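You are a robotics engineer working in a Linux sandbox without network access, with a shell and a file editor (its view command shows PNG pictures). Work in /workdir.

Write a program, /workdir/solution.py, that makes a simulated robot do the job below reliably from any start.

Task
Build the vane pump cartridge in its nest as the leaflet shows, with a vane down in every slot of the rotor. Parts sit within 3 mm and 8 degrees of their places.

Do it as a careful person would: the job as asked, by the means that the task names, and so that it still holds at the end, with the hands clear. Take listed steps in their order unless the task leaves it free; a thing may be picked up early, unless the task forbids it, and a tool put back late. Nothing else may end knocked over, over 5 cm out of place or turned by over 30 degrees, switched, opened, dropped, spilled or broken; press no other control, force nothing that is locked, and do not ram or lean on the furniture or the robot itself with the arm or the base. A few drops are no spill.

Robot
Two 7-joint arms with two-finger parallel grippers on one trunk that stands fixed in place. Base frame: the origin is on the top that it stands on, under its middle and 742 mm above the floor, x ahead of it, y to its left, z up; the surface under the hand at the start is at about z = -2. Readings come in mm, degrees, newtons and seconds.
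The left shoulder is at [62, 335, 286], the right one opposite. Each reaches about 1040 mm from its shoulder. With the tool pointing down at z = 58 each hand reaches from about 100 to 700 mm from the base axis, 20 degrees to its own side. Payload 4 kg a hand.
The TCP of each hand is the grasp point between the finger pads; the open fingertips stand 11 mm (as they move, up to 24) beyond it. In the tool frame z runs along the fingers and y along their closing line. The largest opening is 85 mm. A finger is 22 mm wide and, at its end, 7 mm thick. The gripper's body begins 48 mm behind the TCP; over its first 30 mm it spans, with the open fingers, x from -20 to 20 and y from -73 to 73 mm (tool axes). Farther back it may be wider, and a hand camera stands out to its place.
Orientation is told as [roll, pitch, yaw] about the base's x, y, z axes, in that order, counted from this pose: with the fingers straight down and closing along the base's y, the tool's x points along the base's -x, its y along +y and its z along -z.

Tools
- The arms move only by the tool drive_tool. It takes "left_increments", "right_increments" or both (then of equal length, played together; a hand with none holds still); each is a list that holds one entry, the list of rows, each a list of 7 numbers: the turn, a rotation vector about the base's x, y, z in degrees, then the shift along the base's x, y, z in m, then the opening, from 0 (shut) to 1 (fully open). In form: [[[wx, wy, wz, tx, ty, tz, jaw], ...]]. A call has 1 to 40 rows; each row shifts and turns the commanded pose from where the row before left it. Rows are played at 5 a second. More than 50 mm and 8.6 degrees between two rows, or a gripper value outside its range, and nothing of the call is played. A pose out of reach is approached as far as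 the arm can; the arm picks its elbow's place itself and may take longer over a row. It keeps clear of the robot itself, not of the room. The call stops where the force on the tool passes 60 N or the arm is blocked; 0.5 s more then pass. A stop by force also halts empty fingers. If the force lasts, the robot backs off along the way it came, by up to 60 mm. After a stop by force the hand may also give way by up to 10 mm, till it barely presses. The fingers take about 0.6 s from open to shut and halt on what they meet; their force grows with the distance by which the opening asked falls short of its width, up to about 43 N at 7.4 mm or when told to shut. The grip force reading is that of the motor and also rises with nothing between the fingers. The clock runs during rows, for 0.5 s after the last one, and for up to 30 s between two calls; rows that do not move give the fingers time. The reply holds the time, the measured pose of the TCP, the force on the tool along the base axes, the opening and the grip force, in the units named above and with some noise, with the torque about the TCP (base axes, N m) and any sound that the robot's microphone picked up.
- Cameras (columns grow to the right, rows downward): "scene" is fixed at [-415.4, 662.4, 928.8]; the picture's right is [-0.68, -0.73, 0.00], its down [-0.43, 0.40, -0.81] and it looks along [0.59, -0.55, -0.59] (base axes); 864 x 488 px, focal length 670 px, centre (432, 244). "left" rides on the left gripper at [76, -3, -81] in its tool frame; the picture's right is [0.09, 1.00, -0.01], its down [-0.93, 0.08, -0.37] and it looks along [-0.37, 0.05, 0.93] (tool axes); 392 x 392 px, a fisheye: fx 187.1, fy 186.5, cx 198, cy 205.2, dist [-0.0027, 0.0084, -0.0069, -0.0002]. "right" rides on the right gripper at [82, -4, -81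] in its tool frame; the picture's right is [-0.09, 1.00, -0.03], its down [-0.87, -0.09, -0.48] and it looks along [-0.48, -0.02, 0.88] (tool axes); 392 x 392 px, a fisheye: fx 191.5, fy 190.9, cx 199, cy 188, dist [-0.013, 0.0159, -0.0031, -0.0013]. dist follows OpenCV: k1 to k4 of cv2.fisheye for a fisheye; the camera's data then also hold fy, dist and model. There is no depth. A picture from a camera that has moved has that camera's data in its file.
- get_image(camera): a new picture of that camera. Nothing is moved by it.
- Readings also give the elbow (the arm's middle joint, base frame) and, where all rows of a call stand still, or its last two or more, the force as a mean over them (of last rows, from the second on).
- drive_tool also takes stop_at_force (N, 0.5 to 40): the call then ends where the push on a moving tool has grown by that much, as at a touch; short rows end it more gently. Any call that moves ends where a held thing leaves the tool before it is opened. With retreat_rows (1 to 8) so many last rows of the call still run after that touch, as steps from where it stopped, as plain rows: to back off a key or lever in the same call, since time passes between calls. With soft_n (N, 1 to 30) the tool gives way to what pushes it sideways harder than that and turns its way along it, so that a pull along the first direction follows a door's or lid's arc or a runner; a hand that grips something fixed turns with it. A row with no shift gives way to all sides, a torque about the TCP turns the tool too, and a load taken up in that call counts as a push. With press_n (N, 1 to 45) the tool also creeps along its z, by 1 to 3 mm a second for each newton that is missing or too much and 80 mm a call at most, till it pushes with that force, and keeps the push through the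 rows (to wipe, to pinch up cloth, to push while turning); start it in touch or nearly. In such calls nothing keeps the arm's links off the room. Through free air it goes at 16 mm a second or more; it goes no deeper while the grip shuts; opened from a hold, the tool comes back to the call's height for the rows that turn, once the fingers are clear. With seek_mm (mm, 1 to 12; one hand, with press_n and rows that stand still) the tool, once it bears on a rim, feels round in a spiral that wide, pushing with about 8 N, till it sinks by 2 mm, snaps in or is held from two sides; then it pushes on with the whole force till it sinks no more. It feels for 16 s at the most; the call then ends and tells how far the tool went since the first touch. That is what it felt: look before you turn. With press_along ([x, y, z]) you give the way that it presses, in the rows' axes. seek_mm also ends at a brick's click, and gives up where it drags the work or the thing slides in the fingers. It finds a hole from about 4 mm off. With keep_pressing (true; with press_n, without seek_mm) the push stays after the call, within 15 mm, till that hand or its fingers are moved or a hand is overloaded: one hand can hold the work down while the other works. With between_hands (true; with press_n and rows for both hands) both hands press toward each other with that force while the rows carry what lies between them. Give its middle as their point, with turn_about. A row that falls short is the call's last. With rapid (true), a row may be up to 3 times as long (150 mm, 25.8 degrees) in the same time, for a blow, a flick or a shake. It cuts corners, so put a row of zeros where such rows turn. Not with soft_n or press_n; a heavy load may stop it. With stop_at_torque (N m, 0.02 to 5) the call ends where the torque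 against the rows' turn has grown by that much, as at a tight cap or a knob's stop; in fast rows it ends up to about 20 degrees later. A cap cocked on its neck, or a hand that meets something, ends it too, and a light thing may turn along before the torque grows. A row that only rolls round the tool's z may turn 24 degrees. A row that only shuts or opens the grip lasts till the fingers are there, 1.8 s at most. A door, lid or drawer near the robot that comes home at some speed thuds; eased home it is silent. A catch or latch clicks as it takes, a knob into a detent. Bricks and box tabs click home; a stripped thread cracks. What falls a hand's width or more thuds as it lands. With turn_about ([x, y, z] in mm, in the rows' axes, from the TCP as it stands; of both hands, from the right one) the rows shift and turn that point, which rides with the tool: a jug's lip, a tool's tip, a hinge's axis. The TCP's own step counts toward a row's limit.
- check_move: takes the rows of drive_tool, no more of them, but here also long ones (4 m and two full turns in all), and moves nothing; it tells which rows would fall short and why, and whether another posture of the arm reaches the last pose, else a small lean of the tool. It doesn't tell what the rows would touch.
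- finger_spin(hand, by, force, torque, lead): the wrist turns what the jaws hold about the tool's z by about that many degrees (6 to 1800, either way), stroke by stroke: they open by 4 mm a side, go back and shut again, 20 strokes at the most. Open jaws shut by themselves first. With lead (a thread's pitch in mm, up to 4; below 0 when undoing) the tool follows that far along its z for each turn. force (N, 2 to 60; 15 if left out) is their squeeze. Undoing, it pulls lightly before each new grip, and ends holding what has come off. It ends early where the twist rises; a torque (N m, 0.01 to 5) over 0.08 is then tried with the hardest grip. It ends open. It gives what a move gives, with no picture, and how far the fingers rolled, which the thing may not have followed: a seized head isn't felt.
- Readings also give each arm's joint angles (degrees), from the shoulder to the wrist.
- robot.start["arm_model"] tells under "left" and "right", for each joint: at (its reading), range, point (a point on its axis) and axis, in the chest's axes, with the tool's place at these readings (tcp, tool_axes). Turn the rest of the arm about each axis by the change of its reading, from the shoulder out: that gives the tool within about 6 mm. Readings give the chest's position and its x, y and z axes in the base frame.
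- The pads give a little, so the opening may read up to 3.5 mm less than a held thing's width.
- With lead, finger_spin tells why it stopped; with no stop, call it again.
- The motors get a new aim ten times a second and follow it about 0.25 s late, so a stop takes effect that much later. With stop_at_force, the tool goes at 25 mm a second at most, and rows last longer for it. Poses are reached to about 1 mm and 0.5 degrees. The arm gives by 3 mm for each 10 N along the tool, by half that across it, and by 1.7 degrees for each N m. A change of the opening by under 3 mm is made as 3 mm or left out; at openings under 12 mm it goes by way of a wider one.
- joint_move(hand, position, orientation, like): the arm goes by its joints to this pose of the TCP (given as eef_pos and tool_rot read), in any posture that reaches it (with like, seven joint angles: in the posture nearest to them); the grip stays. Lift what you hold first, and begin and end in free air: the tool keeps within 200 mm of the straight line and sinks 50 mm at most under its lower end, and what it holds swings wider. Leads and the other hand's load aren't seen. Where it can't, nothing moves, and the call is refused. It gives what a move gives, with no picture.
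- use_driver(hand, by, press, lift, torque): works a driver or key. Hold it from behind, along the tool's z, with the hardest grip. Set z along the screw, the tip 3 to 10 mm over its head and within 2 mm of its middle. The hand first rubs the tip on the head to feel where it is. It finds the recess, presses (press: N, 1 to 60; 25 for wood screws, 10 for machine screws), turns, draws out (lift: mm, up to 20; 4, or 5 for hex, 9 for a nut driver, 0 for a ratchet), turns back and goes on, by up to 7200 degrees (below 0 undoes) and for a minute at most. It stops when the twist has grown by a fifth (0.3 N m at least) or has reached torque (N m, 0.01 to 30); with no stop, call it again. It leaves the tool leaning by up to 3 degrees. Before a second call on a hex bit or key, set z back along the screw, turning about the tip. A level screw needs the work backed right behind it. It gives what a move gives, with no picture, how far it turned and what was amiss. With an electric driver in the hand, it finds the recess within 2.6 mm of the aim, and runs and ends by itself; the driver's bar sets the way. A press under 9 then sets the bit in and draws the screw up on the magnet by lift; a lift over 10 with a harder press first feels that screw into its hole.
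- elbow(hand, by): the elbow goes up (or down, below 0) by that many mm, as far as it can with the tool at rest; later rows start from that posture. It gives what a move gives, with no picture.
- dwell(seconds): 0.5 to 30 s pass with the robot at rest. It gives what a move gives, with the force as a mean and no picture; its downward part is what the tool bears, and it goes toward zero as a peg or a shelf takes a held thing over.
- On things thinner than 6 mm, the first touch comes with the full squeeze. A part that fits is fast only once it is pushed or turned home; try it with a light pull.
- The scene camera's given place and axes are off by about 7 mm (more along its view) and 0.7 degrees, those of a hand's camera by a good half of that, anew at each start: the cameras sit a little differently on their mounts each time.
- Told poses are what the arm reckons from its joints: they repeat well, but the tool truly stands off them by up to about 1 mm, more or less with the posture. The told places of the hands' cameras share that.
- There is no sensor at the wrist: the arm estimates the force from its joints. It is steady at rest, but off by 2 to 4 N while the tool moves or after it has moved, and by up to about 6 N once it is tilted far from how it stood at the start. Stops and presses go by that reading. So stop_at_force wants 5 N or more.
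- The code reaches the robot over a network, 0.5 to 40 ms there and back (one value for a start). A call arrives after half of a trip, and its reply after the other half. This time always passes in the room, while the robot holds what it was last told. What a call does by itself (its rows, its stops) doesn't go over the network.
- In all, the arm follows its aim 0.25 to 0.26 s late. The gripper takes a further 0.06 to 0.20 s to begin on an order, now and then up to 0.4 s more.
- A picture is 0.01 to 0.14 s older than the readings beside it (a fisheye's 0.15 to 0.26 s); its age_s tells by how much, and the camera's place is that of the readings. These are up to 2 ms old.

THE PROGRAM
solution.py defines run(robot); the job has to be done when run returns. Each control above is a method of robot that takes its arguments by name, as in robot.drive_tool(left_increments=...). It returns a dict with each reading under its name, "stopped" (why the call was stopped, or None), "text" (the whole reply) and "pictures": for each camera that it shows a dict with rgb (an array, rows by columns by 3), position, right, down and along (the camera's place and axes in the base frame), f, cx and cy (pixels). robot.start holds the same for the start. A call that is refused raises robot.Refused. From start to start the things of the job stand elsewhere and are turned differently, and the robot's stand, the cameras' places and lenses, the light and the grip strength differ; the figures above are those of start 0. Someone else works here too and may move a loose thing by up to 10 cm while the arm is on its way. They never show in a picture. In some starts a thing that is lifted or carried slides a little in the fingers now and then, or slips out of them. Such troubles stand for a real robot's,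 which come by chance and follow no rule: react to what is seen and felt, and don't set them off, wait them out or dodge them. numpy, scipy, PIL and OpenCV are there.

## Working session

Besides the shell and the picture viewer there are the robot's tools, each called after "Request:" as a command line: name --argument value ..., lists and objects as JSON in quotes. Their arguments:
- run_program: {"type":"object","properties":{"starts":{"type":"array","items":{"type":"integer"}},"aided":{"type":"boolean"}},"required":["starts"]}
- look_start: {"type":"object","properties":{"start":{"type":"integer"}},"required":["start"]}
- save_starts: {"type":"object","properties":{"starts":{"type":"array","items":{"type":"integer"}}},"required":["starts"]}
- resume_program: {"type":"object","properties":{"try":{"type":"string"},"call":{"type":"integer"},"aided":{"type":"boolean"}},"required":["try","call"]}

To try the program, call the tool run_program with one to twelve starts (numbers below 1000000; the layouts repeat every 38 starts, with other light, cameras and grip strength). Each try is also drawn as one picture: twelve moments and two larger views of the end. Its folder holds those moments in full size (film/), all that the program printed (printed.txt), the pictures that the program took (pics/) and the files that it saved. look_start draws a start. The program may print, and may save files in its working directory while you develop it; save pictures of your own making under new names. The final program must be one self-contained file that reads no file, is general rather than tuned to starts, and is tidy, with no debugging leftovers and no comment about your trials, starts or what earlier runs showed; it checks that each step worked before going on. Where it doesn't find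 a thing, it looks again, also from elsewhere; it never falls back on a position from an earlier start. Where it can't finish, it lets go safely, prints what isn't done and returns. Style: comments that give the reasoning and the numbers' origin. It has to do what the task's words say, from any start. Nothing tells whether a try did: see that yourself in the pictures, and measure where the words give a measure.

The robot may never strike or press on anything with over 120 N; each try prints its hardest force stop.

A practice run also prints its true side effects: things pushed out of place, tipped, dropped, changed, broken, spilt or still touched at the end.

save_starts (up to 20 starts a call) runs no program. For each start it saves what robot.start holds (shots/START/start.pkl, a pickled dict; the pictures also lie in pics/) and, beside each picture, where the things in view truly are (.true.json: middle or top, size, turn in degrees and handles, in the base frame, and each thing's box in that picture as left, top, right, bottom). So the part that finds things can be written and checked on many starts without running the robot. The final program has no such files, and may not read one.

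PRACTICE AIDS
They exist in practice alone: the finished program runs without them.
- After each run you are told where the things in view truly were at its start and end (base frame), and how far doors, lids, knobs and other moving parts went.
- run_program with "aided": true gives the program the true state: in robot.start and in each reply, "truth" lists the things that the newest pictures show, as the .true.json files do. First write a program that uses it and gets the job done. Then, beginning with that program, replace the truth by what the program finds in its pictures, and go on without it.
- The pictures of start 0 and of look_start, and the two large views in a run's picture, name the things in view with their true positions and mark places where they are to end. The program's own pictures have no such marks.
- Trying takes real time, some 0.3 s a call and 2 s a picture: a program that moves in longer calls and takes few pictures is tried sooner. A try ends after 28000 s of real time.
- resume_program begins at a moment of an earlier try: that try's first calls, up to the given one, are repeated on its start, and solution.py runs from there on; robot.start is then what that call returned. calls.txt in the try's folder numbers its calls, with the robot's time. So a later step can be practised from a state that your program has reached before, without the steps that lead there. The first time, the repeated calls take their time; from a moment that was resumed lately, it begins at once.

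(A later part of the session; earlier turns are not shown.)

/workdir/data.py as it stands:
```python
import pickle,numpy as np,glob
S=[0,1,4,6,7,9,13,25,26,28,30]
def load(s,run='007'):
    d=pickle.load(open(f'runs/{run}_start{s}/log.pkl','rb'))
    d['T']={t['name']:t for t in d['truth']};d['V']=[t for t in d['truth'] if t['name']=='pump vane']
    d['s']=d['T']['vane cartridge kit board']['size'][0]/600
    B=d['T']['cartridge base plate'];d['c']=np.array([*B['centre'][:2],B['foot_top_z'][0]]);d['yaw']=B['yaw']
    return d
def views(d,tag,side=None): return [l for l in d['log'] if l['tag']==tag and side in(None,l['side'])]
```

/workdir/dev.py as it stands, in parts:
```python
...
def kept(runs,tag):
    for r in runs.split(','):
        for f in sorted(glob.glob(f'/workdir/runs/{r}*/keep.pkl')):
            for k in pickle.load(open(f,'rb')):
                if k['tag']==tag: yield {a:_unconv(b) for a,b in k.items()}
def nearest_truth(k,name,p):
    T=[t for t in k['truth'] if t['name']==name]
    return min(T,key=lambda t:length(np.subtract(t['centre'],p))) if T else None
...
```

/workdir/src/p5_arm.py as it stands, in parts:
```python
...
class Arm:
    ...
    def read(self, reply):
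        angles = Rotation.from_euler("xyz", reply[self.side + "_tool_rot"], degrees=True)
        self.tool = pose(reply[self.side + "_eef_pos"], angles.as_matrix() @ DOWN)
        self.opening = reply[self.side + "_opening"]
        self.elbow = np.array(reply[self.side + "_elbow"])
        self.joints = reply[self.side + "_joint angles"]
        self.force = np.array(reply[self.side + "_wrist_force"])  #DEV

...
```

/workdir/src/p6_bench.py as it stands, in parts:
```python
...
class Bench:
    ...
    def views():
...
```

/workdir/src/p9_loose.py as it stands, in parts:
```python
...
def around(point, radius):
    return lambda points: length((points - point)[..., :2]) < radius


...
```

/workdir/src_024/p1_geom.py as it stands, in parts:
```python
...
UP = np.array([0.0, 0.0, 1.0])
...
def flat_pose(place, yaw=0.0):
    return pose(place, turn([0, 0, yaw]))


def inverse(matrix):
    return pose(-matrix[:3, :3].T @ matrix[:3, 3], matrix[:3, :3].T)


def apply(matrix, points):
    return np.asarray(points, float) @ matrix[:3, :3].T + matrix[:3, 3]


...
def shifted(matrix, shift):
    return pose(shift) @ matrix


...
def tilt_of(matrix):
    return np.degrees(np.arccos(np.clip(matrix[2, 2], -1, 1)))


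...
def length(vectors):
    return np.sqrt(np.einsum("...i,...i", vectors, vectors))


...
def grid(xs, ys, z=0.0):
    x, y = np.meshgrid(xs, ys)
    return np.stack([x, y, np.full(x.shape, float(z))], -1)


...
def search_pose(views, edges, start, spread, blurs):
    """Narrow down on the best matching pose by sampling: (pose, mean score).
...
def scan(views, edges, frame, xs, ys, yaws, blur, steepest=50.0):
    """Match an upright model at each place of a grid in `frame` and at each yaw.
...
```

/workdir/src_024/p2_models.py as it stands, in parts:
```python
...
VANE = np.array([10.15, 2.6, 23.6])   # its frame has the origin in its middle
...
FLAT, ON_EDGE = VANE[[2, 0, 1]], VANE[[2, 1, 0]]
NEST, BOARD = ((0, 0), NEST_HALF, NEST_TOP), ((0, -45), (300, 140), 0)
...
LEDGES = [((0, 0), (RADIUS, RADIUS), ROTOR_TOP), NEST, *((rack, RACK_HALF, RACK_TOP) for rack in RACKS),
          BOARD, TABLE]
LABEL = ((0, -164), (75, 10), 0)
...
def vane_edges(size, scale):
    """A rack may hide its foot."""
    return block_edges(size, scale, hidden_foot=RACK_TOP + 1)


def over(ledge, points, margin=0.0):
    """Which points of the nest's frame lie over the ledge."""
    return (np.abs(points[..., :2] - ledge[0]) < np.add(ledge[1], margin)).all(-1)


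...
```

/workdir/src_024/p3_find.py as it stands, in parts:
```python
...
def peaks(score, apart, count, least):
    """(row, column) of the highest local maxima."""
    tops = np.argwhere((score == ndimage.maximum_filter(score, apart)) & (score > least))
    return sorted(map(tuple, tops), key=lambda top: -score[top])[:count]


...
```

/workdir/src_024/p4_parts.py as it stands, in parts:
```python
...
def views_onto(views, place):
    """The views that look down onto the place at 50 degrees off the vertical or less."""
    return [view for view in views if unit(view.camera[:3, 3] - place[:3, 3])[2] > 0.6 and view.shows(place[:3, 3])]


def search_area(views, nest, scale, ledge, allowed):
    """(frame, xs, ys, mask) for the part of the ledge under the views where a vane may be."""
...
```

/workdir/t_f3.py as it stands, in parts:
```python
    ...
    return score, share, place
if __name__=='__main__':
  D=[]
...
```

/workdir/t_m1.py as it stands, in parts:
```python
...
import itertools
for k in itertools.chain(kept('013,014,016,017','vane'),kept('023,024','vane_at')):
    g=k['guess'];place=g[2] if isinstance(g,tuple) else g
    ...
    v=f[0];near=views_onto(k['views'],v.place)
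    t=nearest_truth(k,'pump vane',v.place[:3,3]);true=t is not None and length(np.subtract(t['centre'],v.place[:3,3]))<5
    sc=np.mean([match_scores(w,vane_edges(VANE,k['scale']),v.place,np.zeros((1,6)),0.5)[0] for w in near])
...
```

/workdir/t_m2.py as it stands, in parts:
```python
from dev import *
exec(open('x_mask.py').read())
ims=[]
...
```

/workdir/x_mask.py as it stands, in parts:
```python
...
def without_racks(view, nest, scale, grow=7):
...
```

View /workdir/v/m.png

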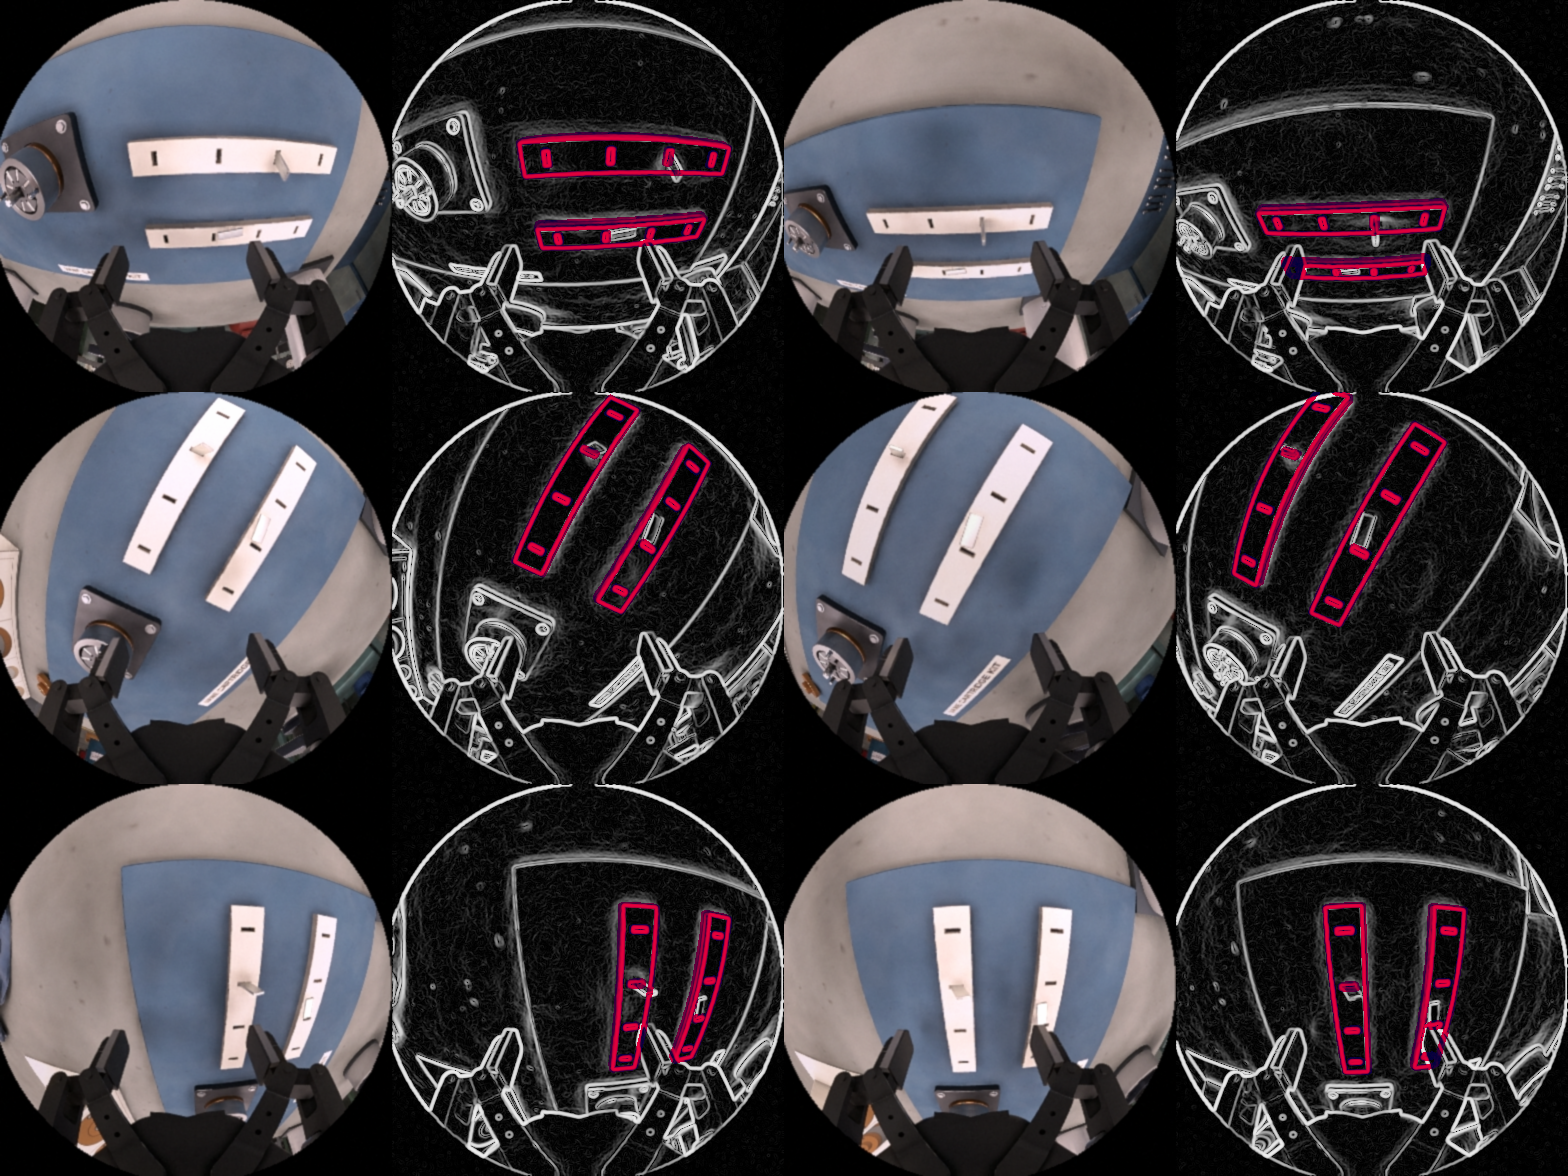

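```bash
cd /workdir && cat > t_m3.py <<'EOF'
from dev import *
exec(open('x_mask.py').read())
Z=np.zeros((1,6))
def cands(views,nest,scale,allowed,count,sizes=(FLAT,ON_EDGE,VANE),grow=5):
    bare=[without_racks(v,nest,scale,grow) for v in views];rough=[]
    for ledge in LEDGES[2:5]:
        frame,xs,ys,mask=search_area(views,nest,scale,ledge,allowed)
        if not mask.any(): continue
        g=grid(xs,ys)/scale
        mask&=~over(NEST,g,12)&~over(LABEL,g,10)&over(BOARD,g,-10)
        for size in sizes if mask.any() else ():
            raised=shifted(frame,size[2]/2*scale*UP)
            score,yaw=scan(bare,vane_edges(size,scale),raised,xs,ys,np.arange(0,180,7.5),0.7)
            for r,c in peaks(score*mask,9,count,0.05):
                rough.append((score[r,c],size,raised@flat_pose((xs[c],ys[r],0),yaw[r,c])))
    out=[]
    for s0,size,place in sorted(rough,key=first_of,reverse=True)[:count]:
        idx=[i for i,v in enumerate(views) if views_onto([v],place)]
        if not idx: continue
        near=[views[i] for i in idx];nb=[bare[i] for i in idx];e=vane_edges(size,scale);bl=(1.5,1,.7,.5,.5)
        p,s=search_pose(nb,e,place,[1.2,1.2,.6,7,1,8] if size is VANE else [1,1,1.5,0,0,4],bl)
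        p2,s2=search_pose(nb,e,p,[1.5,1.5,2,10,12,4],bl)
        out.append((max(s,s2-.05),s0,s,s2,size[2],p if s>s2-.05 else p2))
    out.sort(key=first_of,reverse=True)
    return [v for k,v in enumerate(out) if all(length((v[-1]-b[-1])[:2,3])>9 for b in out[:k])]
if __name__=='__main__':
  R=[]
  src=kept('013,014,016','vane') if sys.argv[1]=='a' else kept(sys.argv[2],'vane_at')
  for k in src:
    g=k['guess'];place=g[2] if isinstance(g,tuple) else g
    if not over(((180,-40),(130,90)),apply(inverse(k['nest']),place[:3,3])/k['scale']): continue
    t=nearest_truth(k,'pump vane',place[:3,3]);there=t is not None and length(np.subtract(t['centre'],place[:3,3])[:2])<12
    f=cands(k['views'],k['nest'],k['scale'],around(place[:3,3],12),3)
    if f:
        v=f[0];err=np.subtract(t['centre'],v[-1][:3,3]) if t else np.full(3,99.)
        R.append((there,np.round(v[:5],2).tolist(),err.round(1).tolist(),round(tilt_of(v[-1])),k['run'],k['call']))
    else: R.append((there,[0],None,0,k['run'],k['call']))
  pickle.dump(R,open(f'/tmp/m3{sys.argv[1]}.pkl','wb'))
EOF
cat > t_m3r.py <<'EOF'
import pickle,numpy as np
R=sum((pickle.load(open(f'/tmp/m3{x}.pkl','rb')) for x in 'ab'),[])
T=sorted([r for r in R if r[0]],key=lambda r:r[1]);F=sorted([r for r in R if not r[0]],key=lambda r:r[1],reverse=True)
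print(len(T),np.percentile([t[1][0] for t in T],[5,25,50,75]));[print(*t[1:]) for t in T[:14]]
print('bad pose');[print(*t[1:]) for t in T if t[2] and (np.linalg.norm(t[2])>2.5 or t[3]>14)]
print(len(F));[print(*t[1:]) for t in F[:12]]
EOF
export OMP_NUM_THREADS=1; (timeout 570 python t_m3.py a & timeout 570 python t_m3.py b 024_start13,026; wait); python t_m3r.py
```

```text
263 [0.2  0.24 0.29 0.38]
[0.13, 0.07, 0.13, 0.15, 10.15] [-0.3, -7.6, 8.2] 0 026/220 151
[0.13, 0.08, 0.13, 0.14, 10.15] [14.8, 12.6, 12.0] 0 026/220 1018
[0.14, 0.08, 0.14, 0.16, 10.15] [0.4, 8.4, 10.8] 0 026/208 144
[0.17, 0.09, 0.17, 0.17, 10.15] [-0.3, -8.5, 8.8] 0 026/220 135
[0.17, 0.1, 0.17, 0.18, 2.6] [-0.2, -1.5, 6.1] 0 026/208 136
[0.17, 0.12, 0.17, 0.2, 10.15] [-1.6, 8.6, 9.7] 0 026/200 134
[0.18, 0.09, 0.18, 0.18, 2.6] [-5.5, -7.6, 5.7] 0 026/200 126
[0.18, 0.1, 0.18, 0.18, 10.15] [12.6, -3.5, 1.6] 0 026/195 130
[0.19, 0.1, 0.19, 0.19, 2.6] [1.2, -19.2, 8.5] 0 026/220 834
[0.19, 0.1, 0.19, 0.19, 23.6] [0.4, 2.8, -0.5] 12 013/47 202
[0.19, 0.1, 0.19, 0.2, 23.6] [0.3, -2.1, 1.9] 9 026/220 241
[0.19, 0.11, 0.19, 0.2, 23.6] [0.6, 3.7, -0.3] 20 013/47 227
[0.2, 0.09, 0.2, 0.21, 23.6] [3.8, -0.7, 1.7] 2 026/220 488
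[0.2, 0.1, 0.2, 0.2, 10.15] [-12.2, -1.7, 7.7] 0 026/220 127
bad pose
[0.13, 0.07, 0.13, 0.15, 10.15] [-0.3, -7.6, 8.2] 0 026/220 151
[0.13, 0.08, 0.13, 0.14, 10.15] [14.8, 12.6, 12.0] 0 026/220 1018
[0.14, 0.08, 0.14, 0.16, 10.15] [0.4, 8.4, 10.8] 0 026/208 144
[0.17, 0.09, 0.17, 0.17, 10.15] [-0.3, -8.5, 8.8] 0 026/220 135
[0.17, 0.1, 0.17, 0.18, 2.6] [-0.2, -1.5, 6.1] 0 026/208 136
[0.17, 0.12, 0.17, 0.2, 10.15] [-1.6, 8.6, 9.7] 0 026/200 134
[0.18, 0.09, 0.18, 0.18, 2.6] [-5.5, -7.6, 5.7] 0 026/200 126
[0.18, 0.1, 0.18, 0.18, 10.15] [12.6, -3.5, 1.6] 0 026/195 130
[0.19, 0.1, 0.19, 0.19, 2.6] [1.2, -19.2, 8.5] 0 026/220 834
[0.19, 0.1, 0.19, 0.19, 23.6] [0.4, 2.8, -0.5] 12 013/47 202
[0.19, 0.1, 0.19, 0.2, 23.6] [0.3, -2.1, 1.9] 9 026/220 241
[0.19, 0.11, 0.19, 0.2, 23.6] [0.6, 3.7, -0.3] 20 013/47 227
[0.2, 0.09, 0.2, 0.21, 23.6] [3.8, -0.7, 1.7] 2 026/220 488
[0.2, 0.1, 0.2, 0.2, 10.15] [-12.2, -1.7, 7.7] 0 026/220 127
[0.2, 0.12, 0.2, 0.2, 10.15] [-10.4, 3.1, 8.2] 0 026/204 291
[0.22, 0.1, 0.22, 0.23, 2.6] [1.1, 10.0, 4.9] 0 026/220 143
[0.22, 0.11, 0.22, 0.24, 2.6] [-0.9, 11.6, 5.3] 0 013/51 259
[0.22, 0.11, 0.22, 0.24, 2.6] [-1.0, 10.8, 4.2] 0 024/130 173
[0.22, 0.12, 0.22, 0.22, 23.6] [-10.6, 1.5, -7.8] 3 013/51 209
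[0.22, 0.12, 0.22, 0.22, 23.6] [-2.8, -4.1, -0.8] 11 016/120 139
[0.22, 0.12, 0.22, 0.22, 23.6] [-0.6, -2.3, -1.3] 9 026/204 246
[0.22, 0.13, 0.22, 0.22, 23.6] [0.2, 2.6, -0.2] 8 013/51 284
[0.22, 0.13, 0.22, 0.22, 23.6] [-2.6, -4.7, -0.6] 15 016/120 301
[0.22, 0.13, 0.22, 0.23, 23.6] [-10.5, 4.2, -5.4] 4 026/200 357
[0.23, 0.11, 0.23, 0.23, 2.6] [-4.8, 4.8, 5.2] 0 016/117 320
[0.23, 0.12, 0.19, 0.28, 10.15] [-13.8, -6.8, 7.3] 56 026/200 341
[0.23, 0.12, 0.23, 0.23, 2.6] [1.0, -9.6, 6.2] 0 026/200 142
[0.23, 0.13, 0.18, 0.28, 10.15] [-9.9, -1.4, 10.4] 57 013/63 150
[0.23, 0.13, 0.23, 0.23, 23.6] [-3.6, -4.7, -0.8] 14 016/120 274
[0.23, 0.13, 0.23, 0.26, 23.6] [-1.0, -3.3, 0.0] 16 016/93 132
[0.24, 0.1, 0.24, 0.29, 23.6] [0.6, -0.6, -0.1] 18 026/220 265
[0.24, 0.13, 0.24, 0.24, 23.6] [-0.5, 3.9, -1.1] 19 014/90 293
[0.24, 0.13, 0.24, 0.25, 2.6] [0.1, 10.3, 5.3] 0 026/205 124
[0.25, 0.09, 0.19, 0.3, 10.15] [5.8, 20.9, 10.4] 85 026/220 699
[0.25, 0.11, 0.21, 0.3, 10.15] [-13.7, 5.5, 7.1] 54 016/117 204
[0.25, 0.12, 0.25, 0.27, 2.6] [-0.6, -10.7, 4.7] 0 026/220 187
[0.25, 0.13, 0.25, 0.27, 2.6] [-0.7, -11.1, 5.4] 0 016/114 186
[0.25, 0.14, 0.25, 0.25, 23.6] [0.2, -2.4, -1.0] 17 024/131 320
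[0.25, 0.14, 0.25, 0.27, 23.6] [-1.2, -0.2, 2.5] 0 014/90 243
[0.25, 0.14, 0.25, 0.3, 2.6] [1.8, -10.4, 6.0] 10 013/47 152
[0.25, 0.15, 0.25, 0.25, 23.6] [-1.2, 2.0, -1.0] 8 024/131 364
[0.26, 0.11, 0.22, 0.31, 10.15] [-14.6, -5.1, 7.9] 62 013/51 184
[0.26, 0.12, 0.2, 0.31, 10.15] [7.4, 11.9, 6.2] 40 024/139 263
[0.26, 0.13, 0.26, 0.29, 2.6] [-8.3, -10.4, 5.7] 0 016/120 220
[0.26, 0.14, 0.26, 0.31, 2.6] [1.1, -10.3, 6.6] 7 013/47 290
[0.26, 0.16, 0.26, 0.27, 23.6] [-0.9, -3.1, -0.2] 14 016/93 213
[0.27, 0.09, 0.18, 0.32, 10.15] [-14.6, -3.0, 6.3] 60 026/220 407
[0.27, 0.1, 0.27, 0.27, 2.6] [1.1, 11.8, 5.6] 0 026/195 158
[0.27, 0.13, 0.24, 0.32, 10.15] [6.5, 3.3, 6.7] 62 026/205 284
[0.27, 0.15, 0.27, 0.29, 2.6] [0.6, -9.5, 6.1] 0 026/200 242
[0.27, 0.16, 0.27, 0.28, 23.6] [-0.1, 4.6, 0.4] 19 024/131 342
[0.28, 0.11, 0.19, 0.33, 10.15] [-15.9, 4.8, 6.5] 63 016/114 260
[0.28, 0.12, 0.19, 0.33, 10.15] [-13.9, -1.9, 7.5] 50 026/200 266
[0.28, 0.12, 0.24, 0.33, 23.6] [0.4, 0.6, -0.2] 21 026/220 521
[0.28, 0.12, 0.24, 0.33, 23.6] [0.5, 0.3, 0.3] 19 026/220 770
[0.28, 0.13, 0.28, 0.29, 2.6] [-0.7, -12.5, 6.4] 0 016/100 222
[0.28, 0.15, 0.28, 0.28, 23.6] [1.0, 3.6, -0.7] 15 026/198 292
[0.28, 0.16, 0.28, 0.28, 23.6] [1.6, 2.8, 0.3] 9 013/64 247
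[0.28, 0.16, 0.28, 0.28, 23.6] [-1.2, -2.3, -0.2] 7 016/114 159
[0.28, 0.18, 0.28, 0.28, 23.6] [0.9, 3.1, 0.7] 10 013/64 273
[0.29, 0.09, 0.17, 0.34, 10.15] [-14.8, -2.3, 7.7] 60 013/47 315
[0.29, 0.2, 0.29, 0.29, 23.6] [-9.2, 4.6, -0.3] 2 016/100 143
[0.3, 0.12, 0.23, 0.35, 10.15] [15.1, 1.8, 7.3] 69 026/220 322
[0.3, 0.14, 0.27, 0.35, 23.6] [0.1, 0.0, -0.3] 20 026/220 898
[0.3, 0.15, 0.3, 0.32, 2.6] [-0.4, -10.9, 5.7] 0 013/45 277
[0.3, 0.16, 0.3, 0.31, 23.6] [-0.2, 2.4, -1.2] 14 024/133 267
[0.3, 0.17, 0.3, 0.31, 23.6] [-0.2, 2.5, -0.2] 3 013/39 317
[0.3, 0.17, 0.3, 0.33, 2.6] [-0.0, -12.1, 6.8] 0 026/208 262
[0.3, 0.18, 0.3, 0.3, 23.6] [0.3, -2.4, -1.4] 9 026/204 200
[0.31, 0.09, 0.17, 0.36, 10.15] [2.8, -2.0, -6.9] 73 016/93 294
[0.31, 0.14, 0.24, 0.36, 10.15] [-15.1, 1.2, 8.6] 57 013/66 282
[0.31, 0.14, 0.29, 0.36, 23.6] [-0.2, 0.3, -0.7] 22 026/220 456
[0.31, 0.18, 0.31, 0.31, 23.6] [-1.1, -2.7, -0.3] 4 013/44 145
[0.31, 0.18, 0.31, 0.31, 23.6] [0.5, 2.5, -0.4] 7 013/64 341
[0.31, 0.19, 0.31, 0.32, 23.6] [1.3, 3.3, 0.2] 9 013/64 298
[0.32, 0.14, 0.32, 0.33, 2.6] [-8.1, -10.4, 5.8] 0 016/120 247
[0.32, 0.19, 0.32, 0.32, 23.6] [-0.8, 2.7, -0.3] 6 013/39 259
[0.33, 0.11, 0.22, 0.38, 10.15] [-15.6, 2.5, 7.0] 59 013/66 153
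[0.33, 0.12, 0.23, 0.38, 10.15] [-19.1, -5.9, 7.5] 83 013/39 233
[0.33, 0.15, 0.33, 0.35, 2.6] [-7.7, -10.5, 6.6] 0 013/44 119
[0.33, 0.19, 0.33, 0.33, 23.6] [-0.6, -1.8, -2.2] 11 013/63 227
[0.34, 0.15, 0.27, 0.39, 10.15] [-15.4, -4.4, 8.1] 60 013/66 203
[0.34, 0.19, 0.34, 0.34, 23.6] [-0.8, 3.6, -0.1] 7 013/39 285
[0.35, 0.12, 0.23, 0.4, 10.15] [-15.7, -4.3, 7.3] 64 013/45 227
[0.37, 0.11, 0.19, 0.42, 10.15] [6.2, 5.3, 4.8] 43 024/139 237
[0.37, 0.14, 0.2, 0.42, 10.15] [-14.5, -4.3, 6.5] 60 026/200 373
[0.38, 0.13, 0.23, 0.43, 10.15] [-15.3, 1.1, 7.3] 59 013/66 127
[0.38, 0.13, 0.24, 0.43, 10.15] [-15.6, -0.0, 7.0] 61 013/66 178
[0.38, 0.14, 0.2, 0.43, 10.15] [-13.9, -4.4, 7.0] 52 026/200 218
[0.39, 0.15, 0.27, 0.44, 10.15] [17.7, 3.9, 9.9] 76 013/64 166
[0.4, 0.12, 0.25, 0.45, 10.15] [-19.4, -1.1, 9.4] 81 013/39 207
[0.4, 0.13, 0.26, 0.45, 10.15] [17.9, 4.8, 8.0] 59 013/64 203
[0.4, 0.23, 0.38, 0.45, 2.6] [-0.5, 0.5, 0.2] 25 024/130 247
[0.4, 0.26, 0.4, 0.43, 10.15] [2.2, 12.3, 5.9] 0 016/114 287
[0.4, 0.3, 0.39, 0.45, 2.6] [-0.8, 0.5, -0.8] 26 024/130 489
[0.41, 0.16, 0.35, 0.46, 10.15] [3.9, 16.2, 2.9] 58 026/220 385
[0.46, 0.29, 0.41, 0.51, 10.15] [-7.4, 0.6, 1.9] 48 026/220 850
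[0.47, 0.31, 0.41, 0.52, 10.15] [-1.3, -0.4, 1.9] 57 024/133 363
[0.48, 0.35, 0.47, 0.53, 10.15] [-7.2, -4.2, 5.6] 38 024/133 237
[0.59, 0.18, 0.41, 0.64, 10.15] [-9.9, 14.0, 11.1] 59 016/93 240
73
[0.43, 0.16, 0.43, 0.44, 2.6] [0.5, 1.0, 0.2] 0 026/220 946
[0.41, 0.13, 0.26, 0.46, 10.15] [35.6, 110.2, 3.7] 52 024/130 605
[0.4, 0.13, 0.26, 0.45, 10.15] [-7.9, -0.6, 1.8] 57 026/220 794
[0.37, 0.1, 0.22, 0.42, 10.15] [35.7, 111.4, 4.2] 51 024/130 541
[0.34, 0.09, 0.23, 0.39, 2.6] [0.0, 1.0, -0.8] 27 026/220 752
[0.33, 0.1, 0.15, 0.38, 10.15] [-6.9, 31.0, 3.9] 52 026/220 810
[0.33, 0.09, 0.15, 0.38, 10.15] [48.5, 71.4, 4.5] 73 024/130 637
[0.3, 0.11, 0.17, 0.35, 10.15] [-7.5, 28.1, 3.6] 53 026/220 638
[0.3, 0.1, 0.18, 0.35, 10.15] [81.5, -9.0, 4.9] 65 013/44 344
[0.3, 0.09, 0.18, 0.35, 10.15] [-6.4, -88.0, 8.1] 91 026/220 970
[0.29, 0.13, 0.19, 0.34, 10.15] [-36.0, 91.2, 5.0] 50 024/130 517
[0.29, 0.08, 0.19, 0.34, 10.15] [-2.4, 74.0, 3.5] 47 026/220 577
```

```bash
cd /workdir && ls && wc -l src/*.py && cat mk.sh && cat ed.py && cat rec.py
```

```text
base_lib.py
cal0.pkl
cal1.pkl
cal2.pkl
cam.py
data.py
dev.py
dim_f.py
dim_nest.py
dim_p.py
e1.py
e10.py
e2.py
e3.py
e4.py
e5.py
e6.py
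e7.py
e8.py
e9.py
e_one.py
ed.py
errs.py
ev.py
extract.py
hook.py
inhand.py
leaf.py
mk.sh
mont.py
nt.sh
pics
plan.py
rec.py
rp.py
rs.py
runs
shots
solution.py
src
src_013
src_016
src_022
src_024
start0
survey.py
t.py
t5.pkl
t_c.py
t_f1.py
t_f2.py
t_f3.py
t_f4.py
t_f5.py
t_j.py
t_m1.py
t_m2.py
t_m3.py
t_m3r.py
t_n1.py
t_r1.py
t_r2.py
t_s1.py
t_s2.py
t_v1.py
t_v10.py
t_v2.py
t_v3.py
t_v4.py
t_v5.py
t_v6.py
t_v7.py
t_v8.py
t_v9.py
v
vw.py
x_mask.py
  423 src/p1_geom.py
  164 src/p2_models.py
  144 src/p3_find.py
  179 src/p4_parts.py
  232 src/p5_arm.py
  216 src/p6_bench.py
  190 src/p7_grip.py
  112 src/p8_round.py
  146 src/p9_loose.py
  138 src/pa_vanes.py
   66 src/pb_run.py
 2010 total
#!/bin/bash
cd /workdir && cat src/p*.py rec.py > solution.py && python -m pyflakes solution.py 2>/dev/null | head; python -c "import runpy;runpy.run_path('solution.py')"
def sub(f,*pairs):
    f='/workdir/src/'+f;import glob;f=glob.glob(f+'*')[0];s=open(f).read()
    for a,b in zip(pairs[::2],pairs[1::2]):
        assert s.count(a)==1,(f,s.count(a),a)
        s=s.replace(a,b)
    open(f,'w').write(s)
def between(f,a,b,new):
    f='/workdir/src/'+f;import glob;f=glob.glob(f+'*')[0];s=open(f).read()
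    i=s.index(a);j=s.index(b,i+1) if b else len(s)
    open(f,'w').write(s[:i]+new+s[j:])

# ---- dev recorder
import pickle as _pk, traceback as _tb, time as _tm, resource as _rs
_run = run
class _Rec:
    def __init__(s, robot):
        s._r = robot; s.start = robot.start; s.Refused = robot.Refused; s.log = []
    def __getattr__(s, name):
        f = getattr(s._r, name)
        def call(**kw):
            try:
                r = f(**kw)
            except s.Refused as e:
                s.log.append((name, kw, {'refused': str(e)})); raise
            s.log.append((name, kw, r)); return r
        return call
def note(*a):
    with open('notes.txt', 'a') as f:
        f.write('[%d] ' % len(_REC.log) + ' '.join(str(np.round(x, 2)) if isinstance(x, (np.ndarray, float, np.floating)) else str(x) for x in a) + '\n')
def run(robot):
    global _REC
    _REC = _Rec(robot); np.set_printoptions(suppress=True, linewidth=200)
    try:
        _run(_REC)
    except Exception:
        note(_tb.format_exc()); print('EXC', _tb.format_exc()[-600:])
    finally:
        _pk.dump(dict(start=robot.start, log=_REC.log), open('rec.pkl', 'wb'))
        open('notes.txt', 'a').write('cpu %.0f mem %d\n' % (_tm.process_time(), _rs.getrusage(_rs.RUSAGE_SELF).ru_maxrss // 1024))
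def show(T): return np.r_[T[:3,3],turn_vector(T[:3,:3])]
def keep(tag,**kw): pass
```

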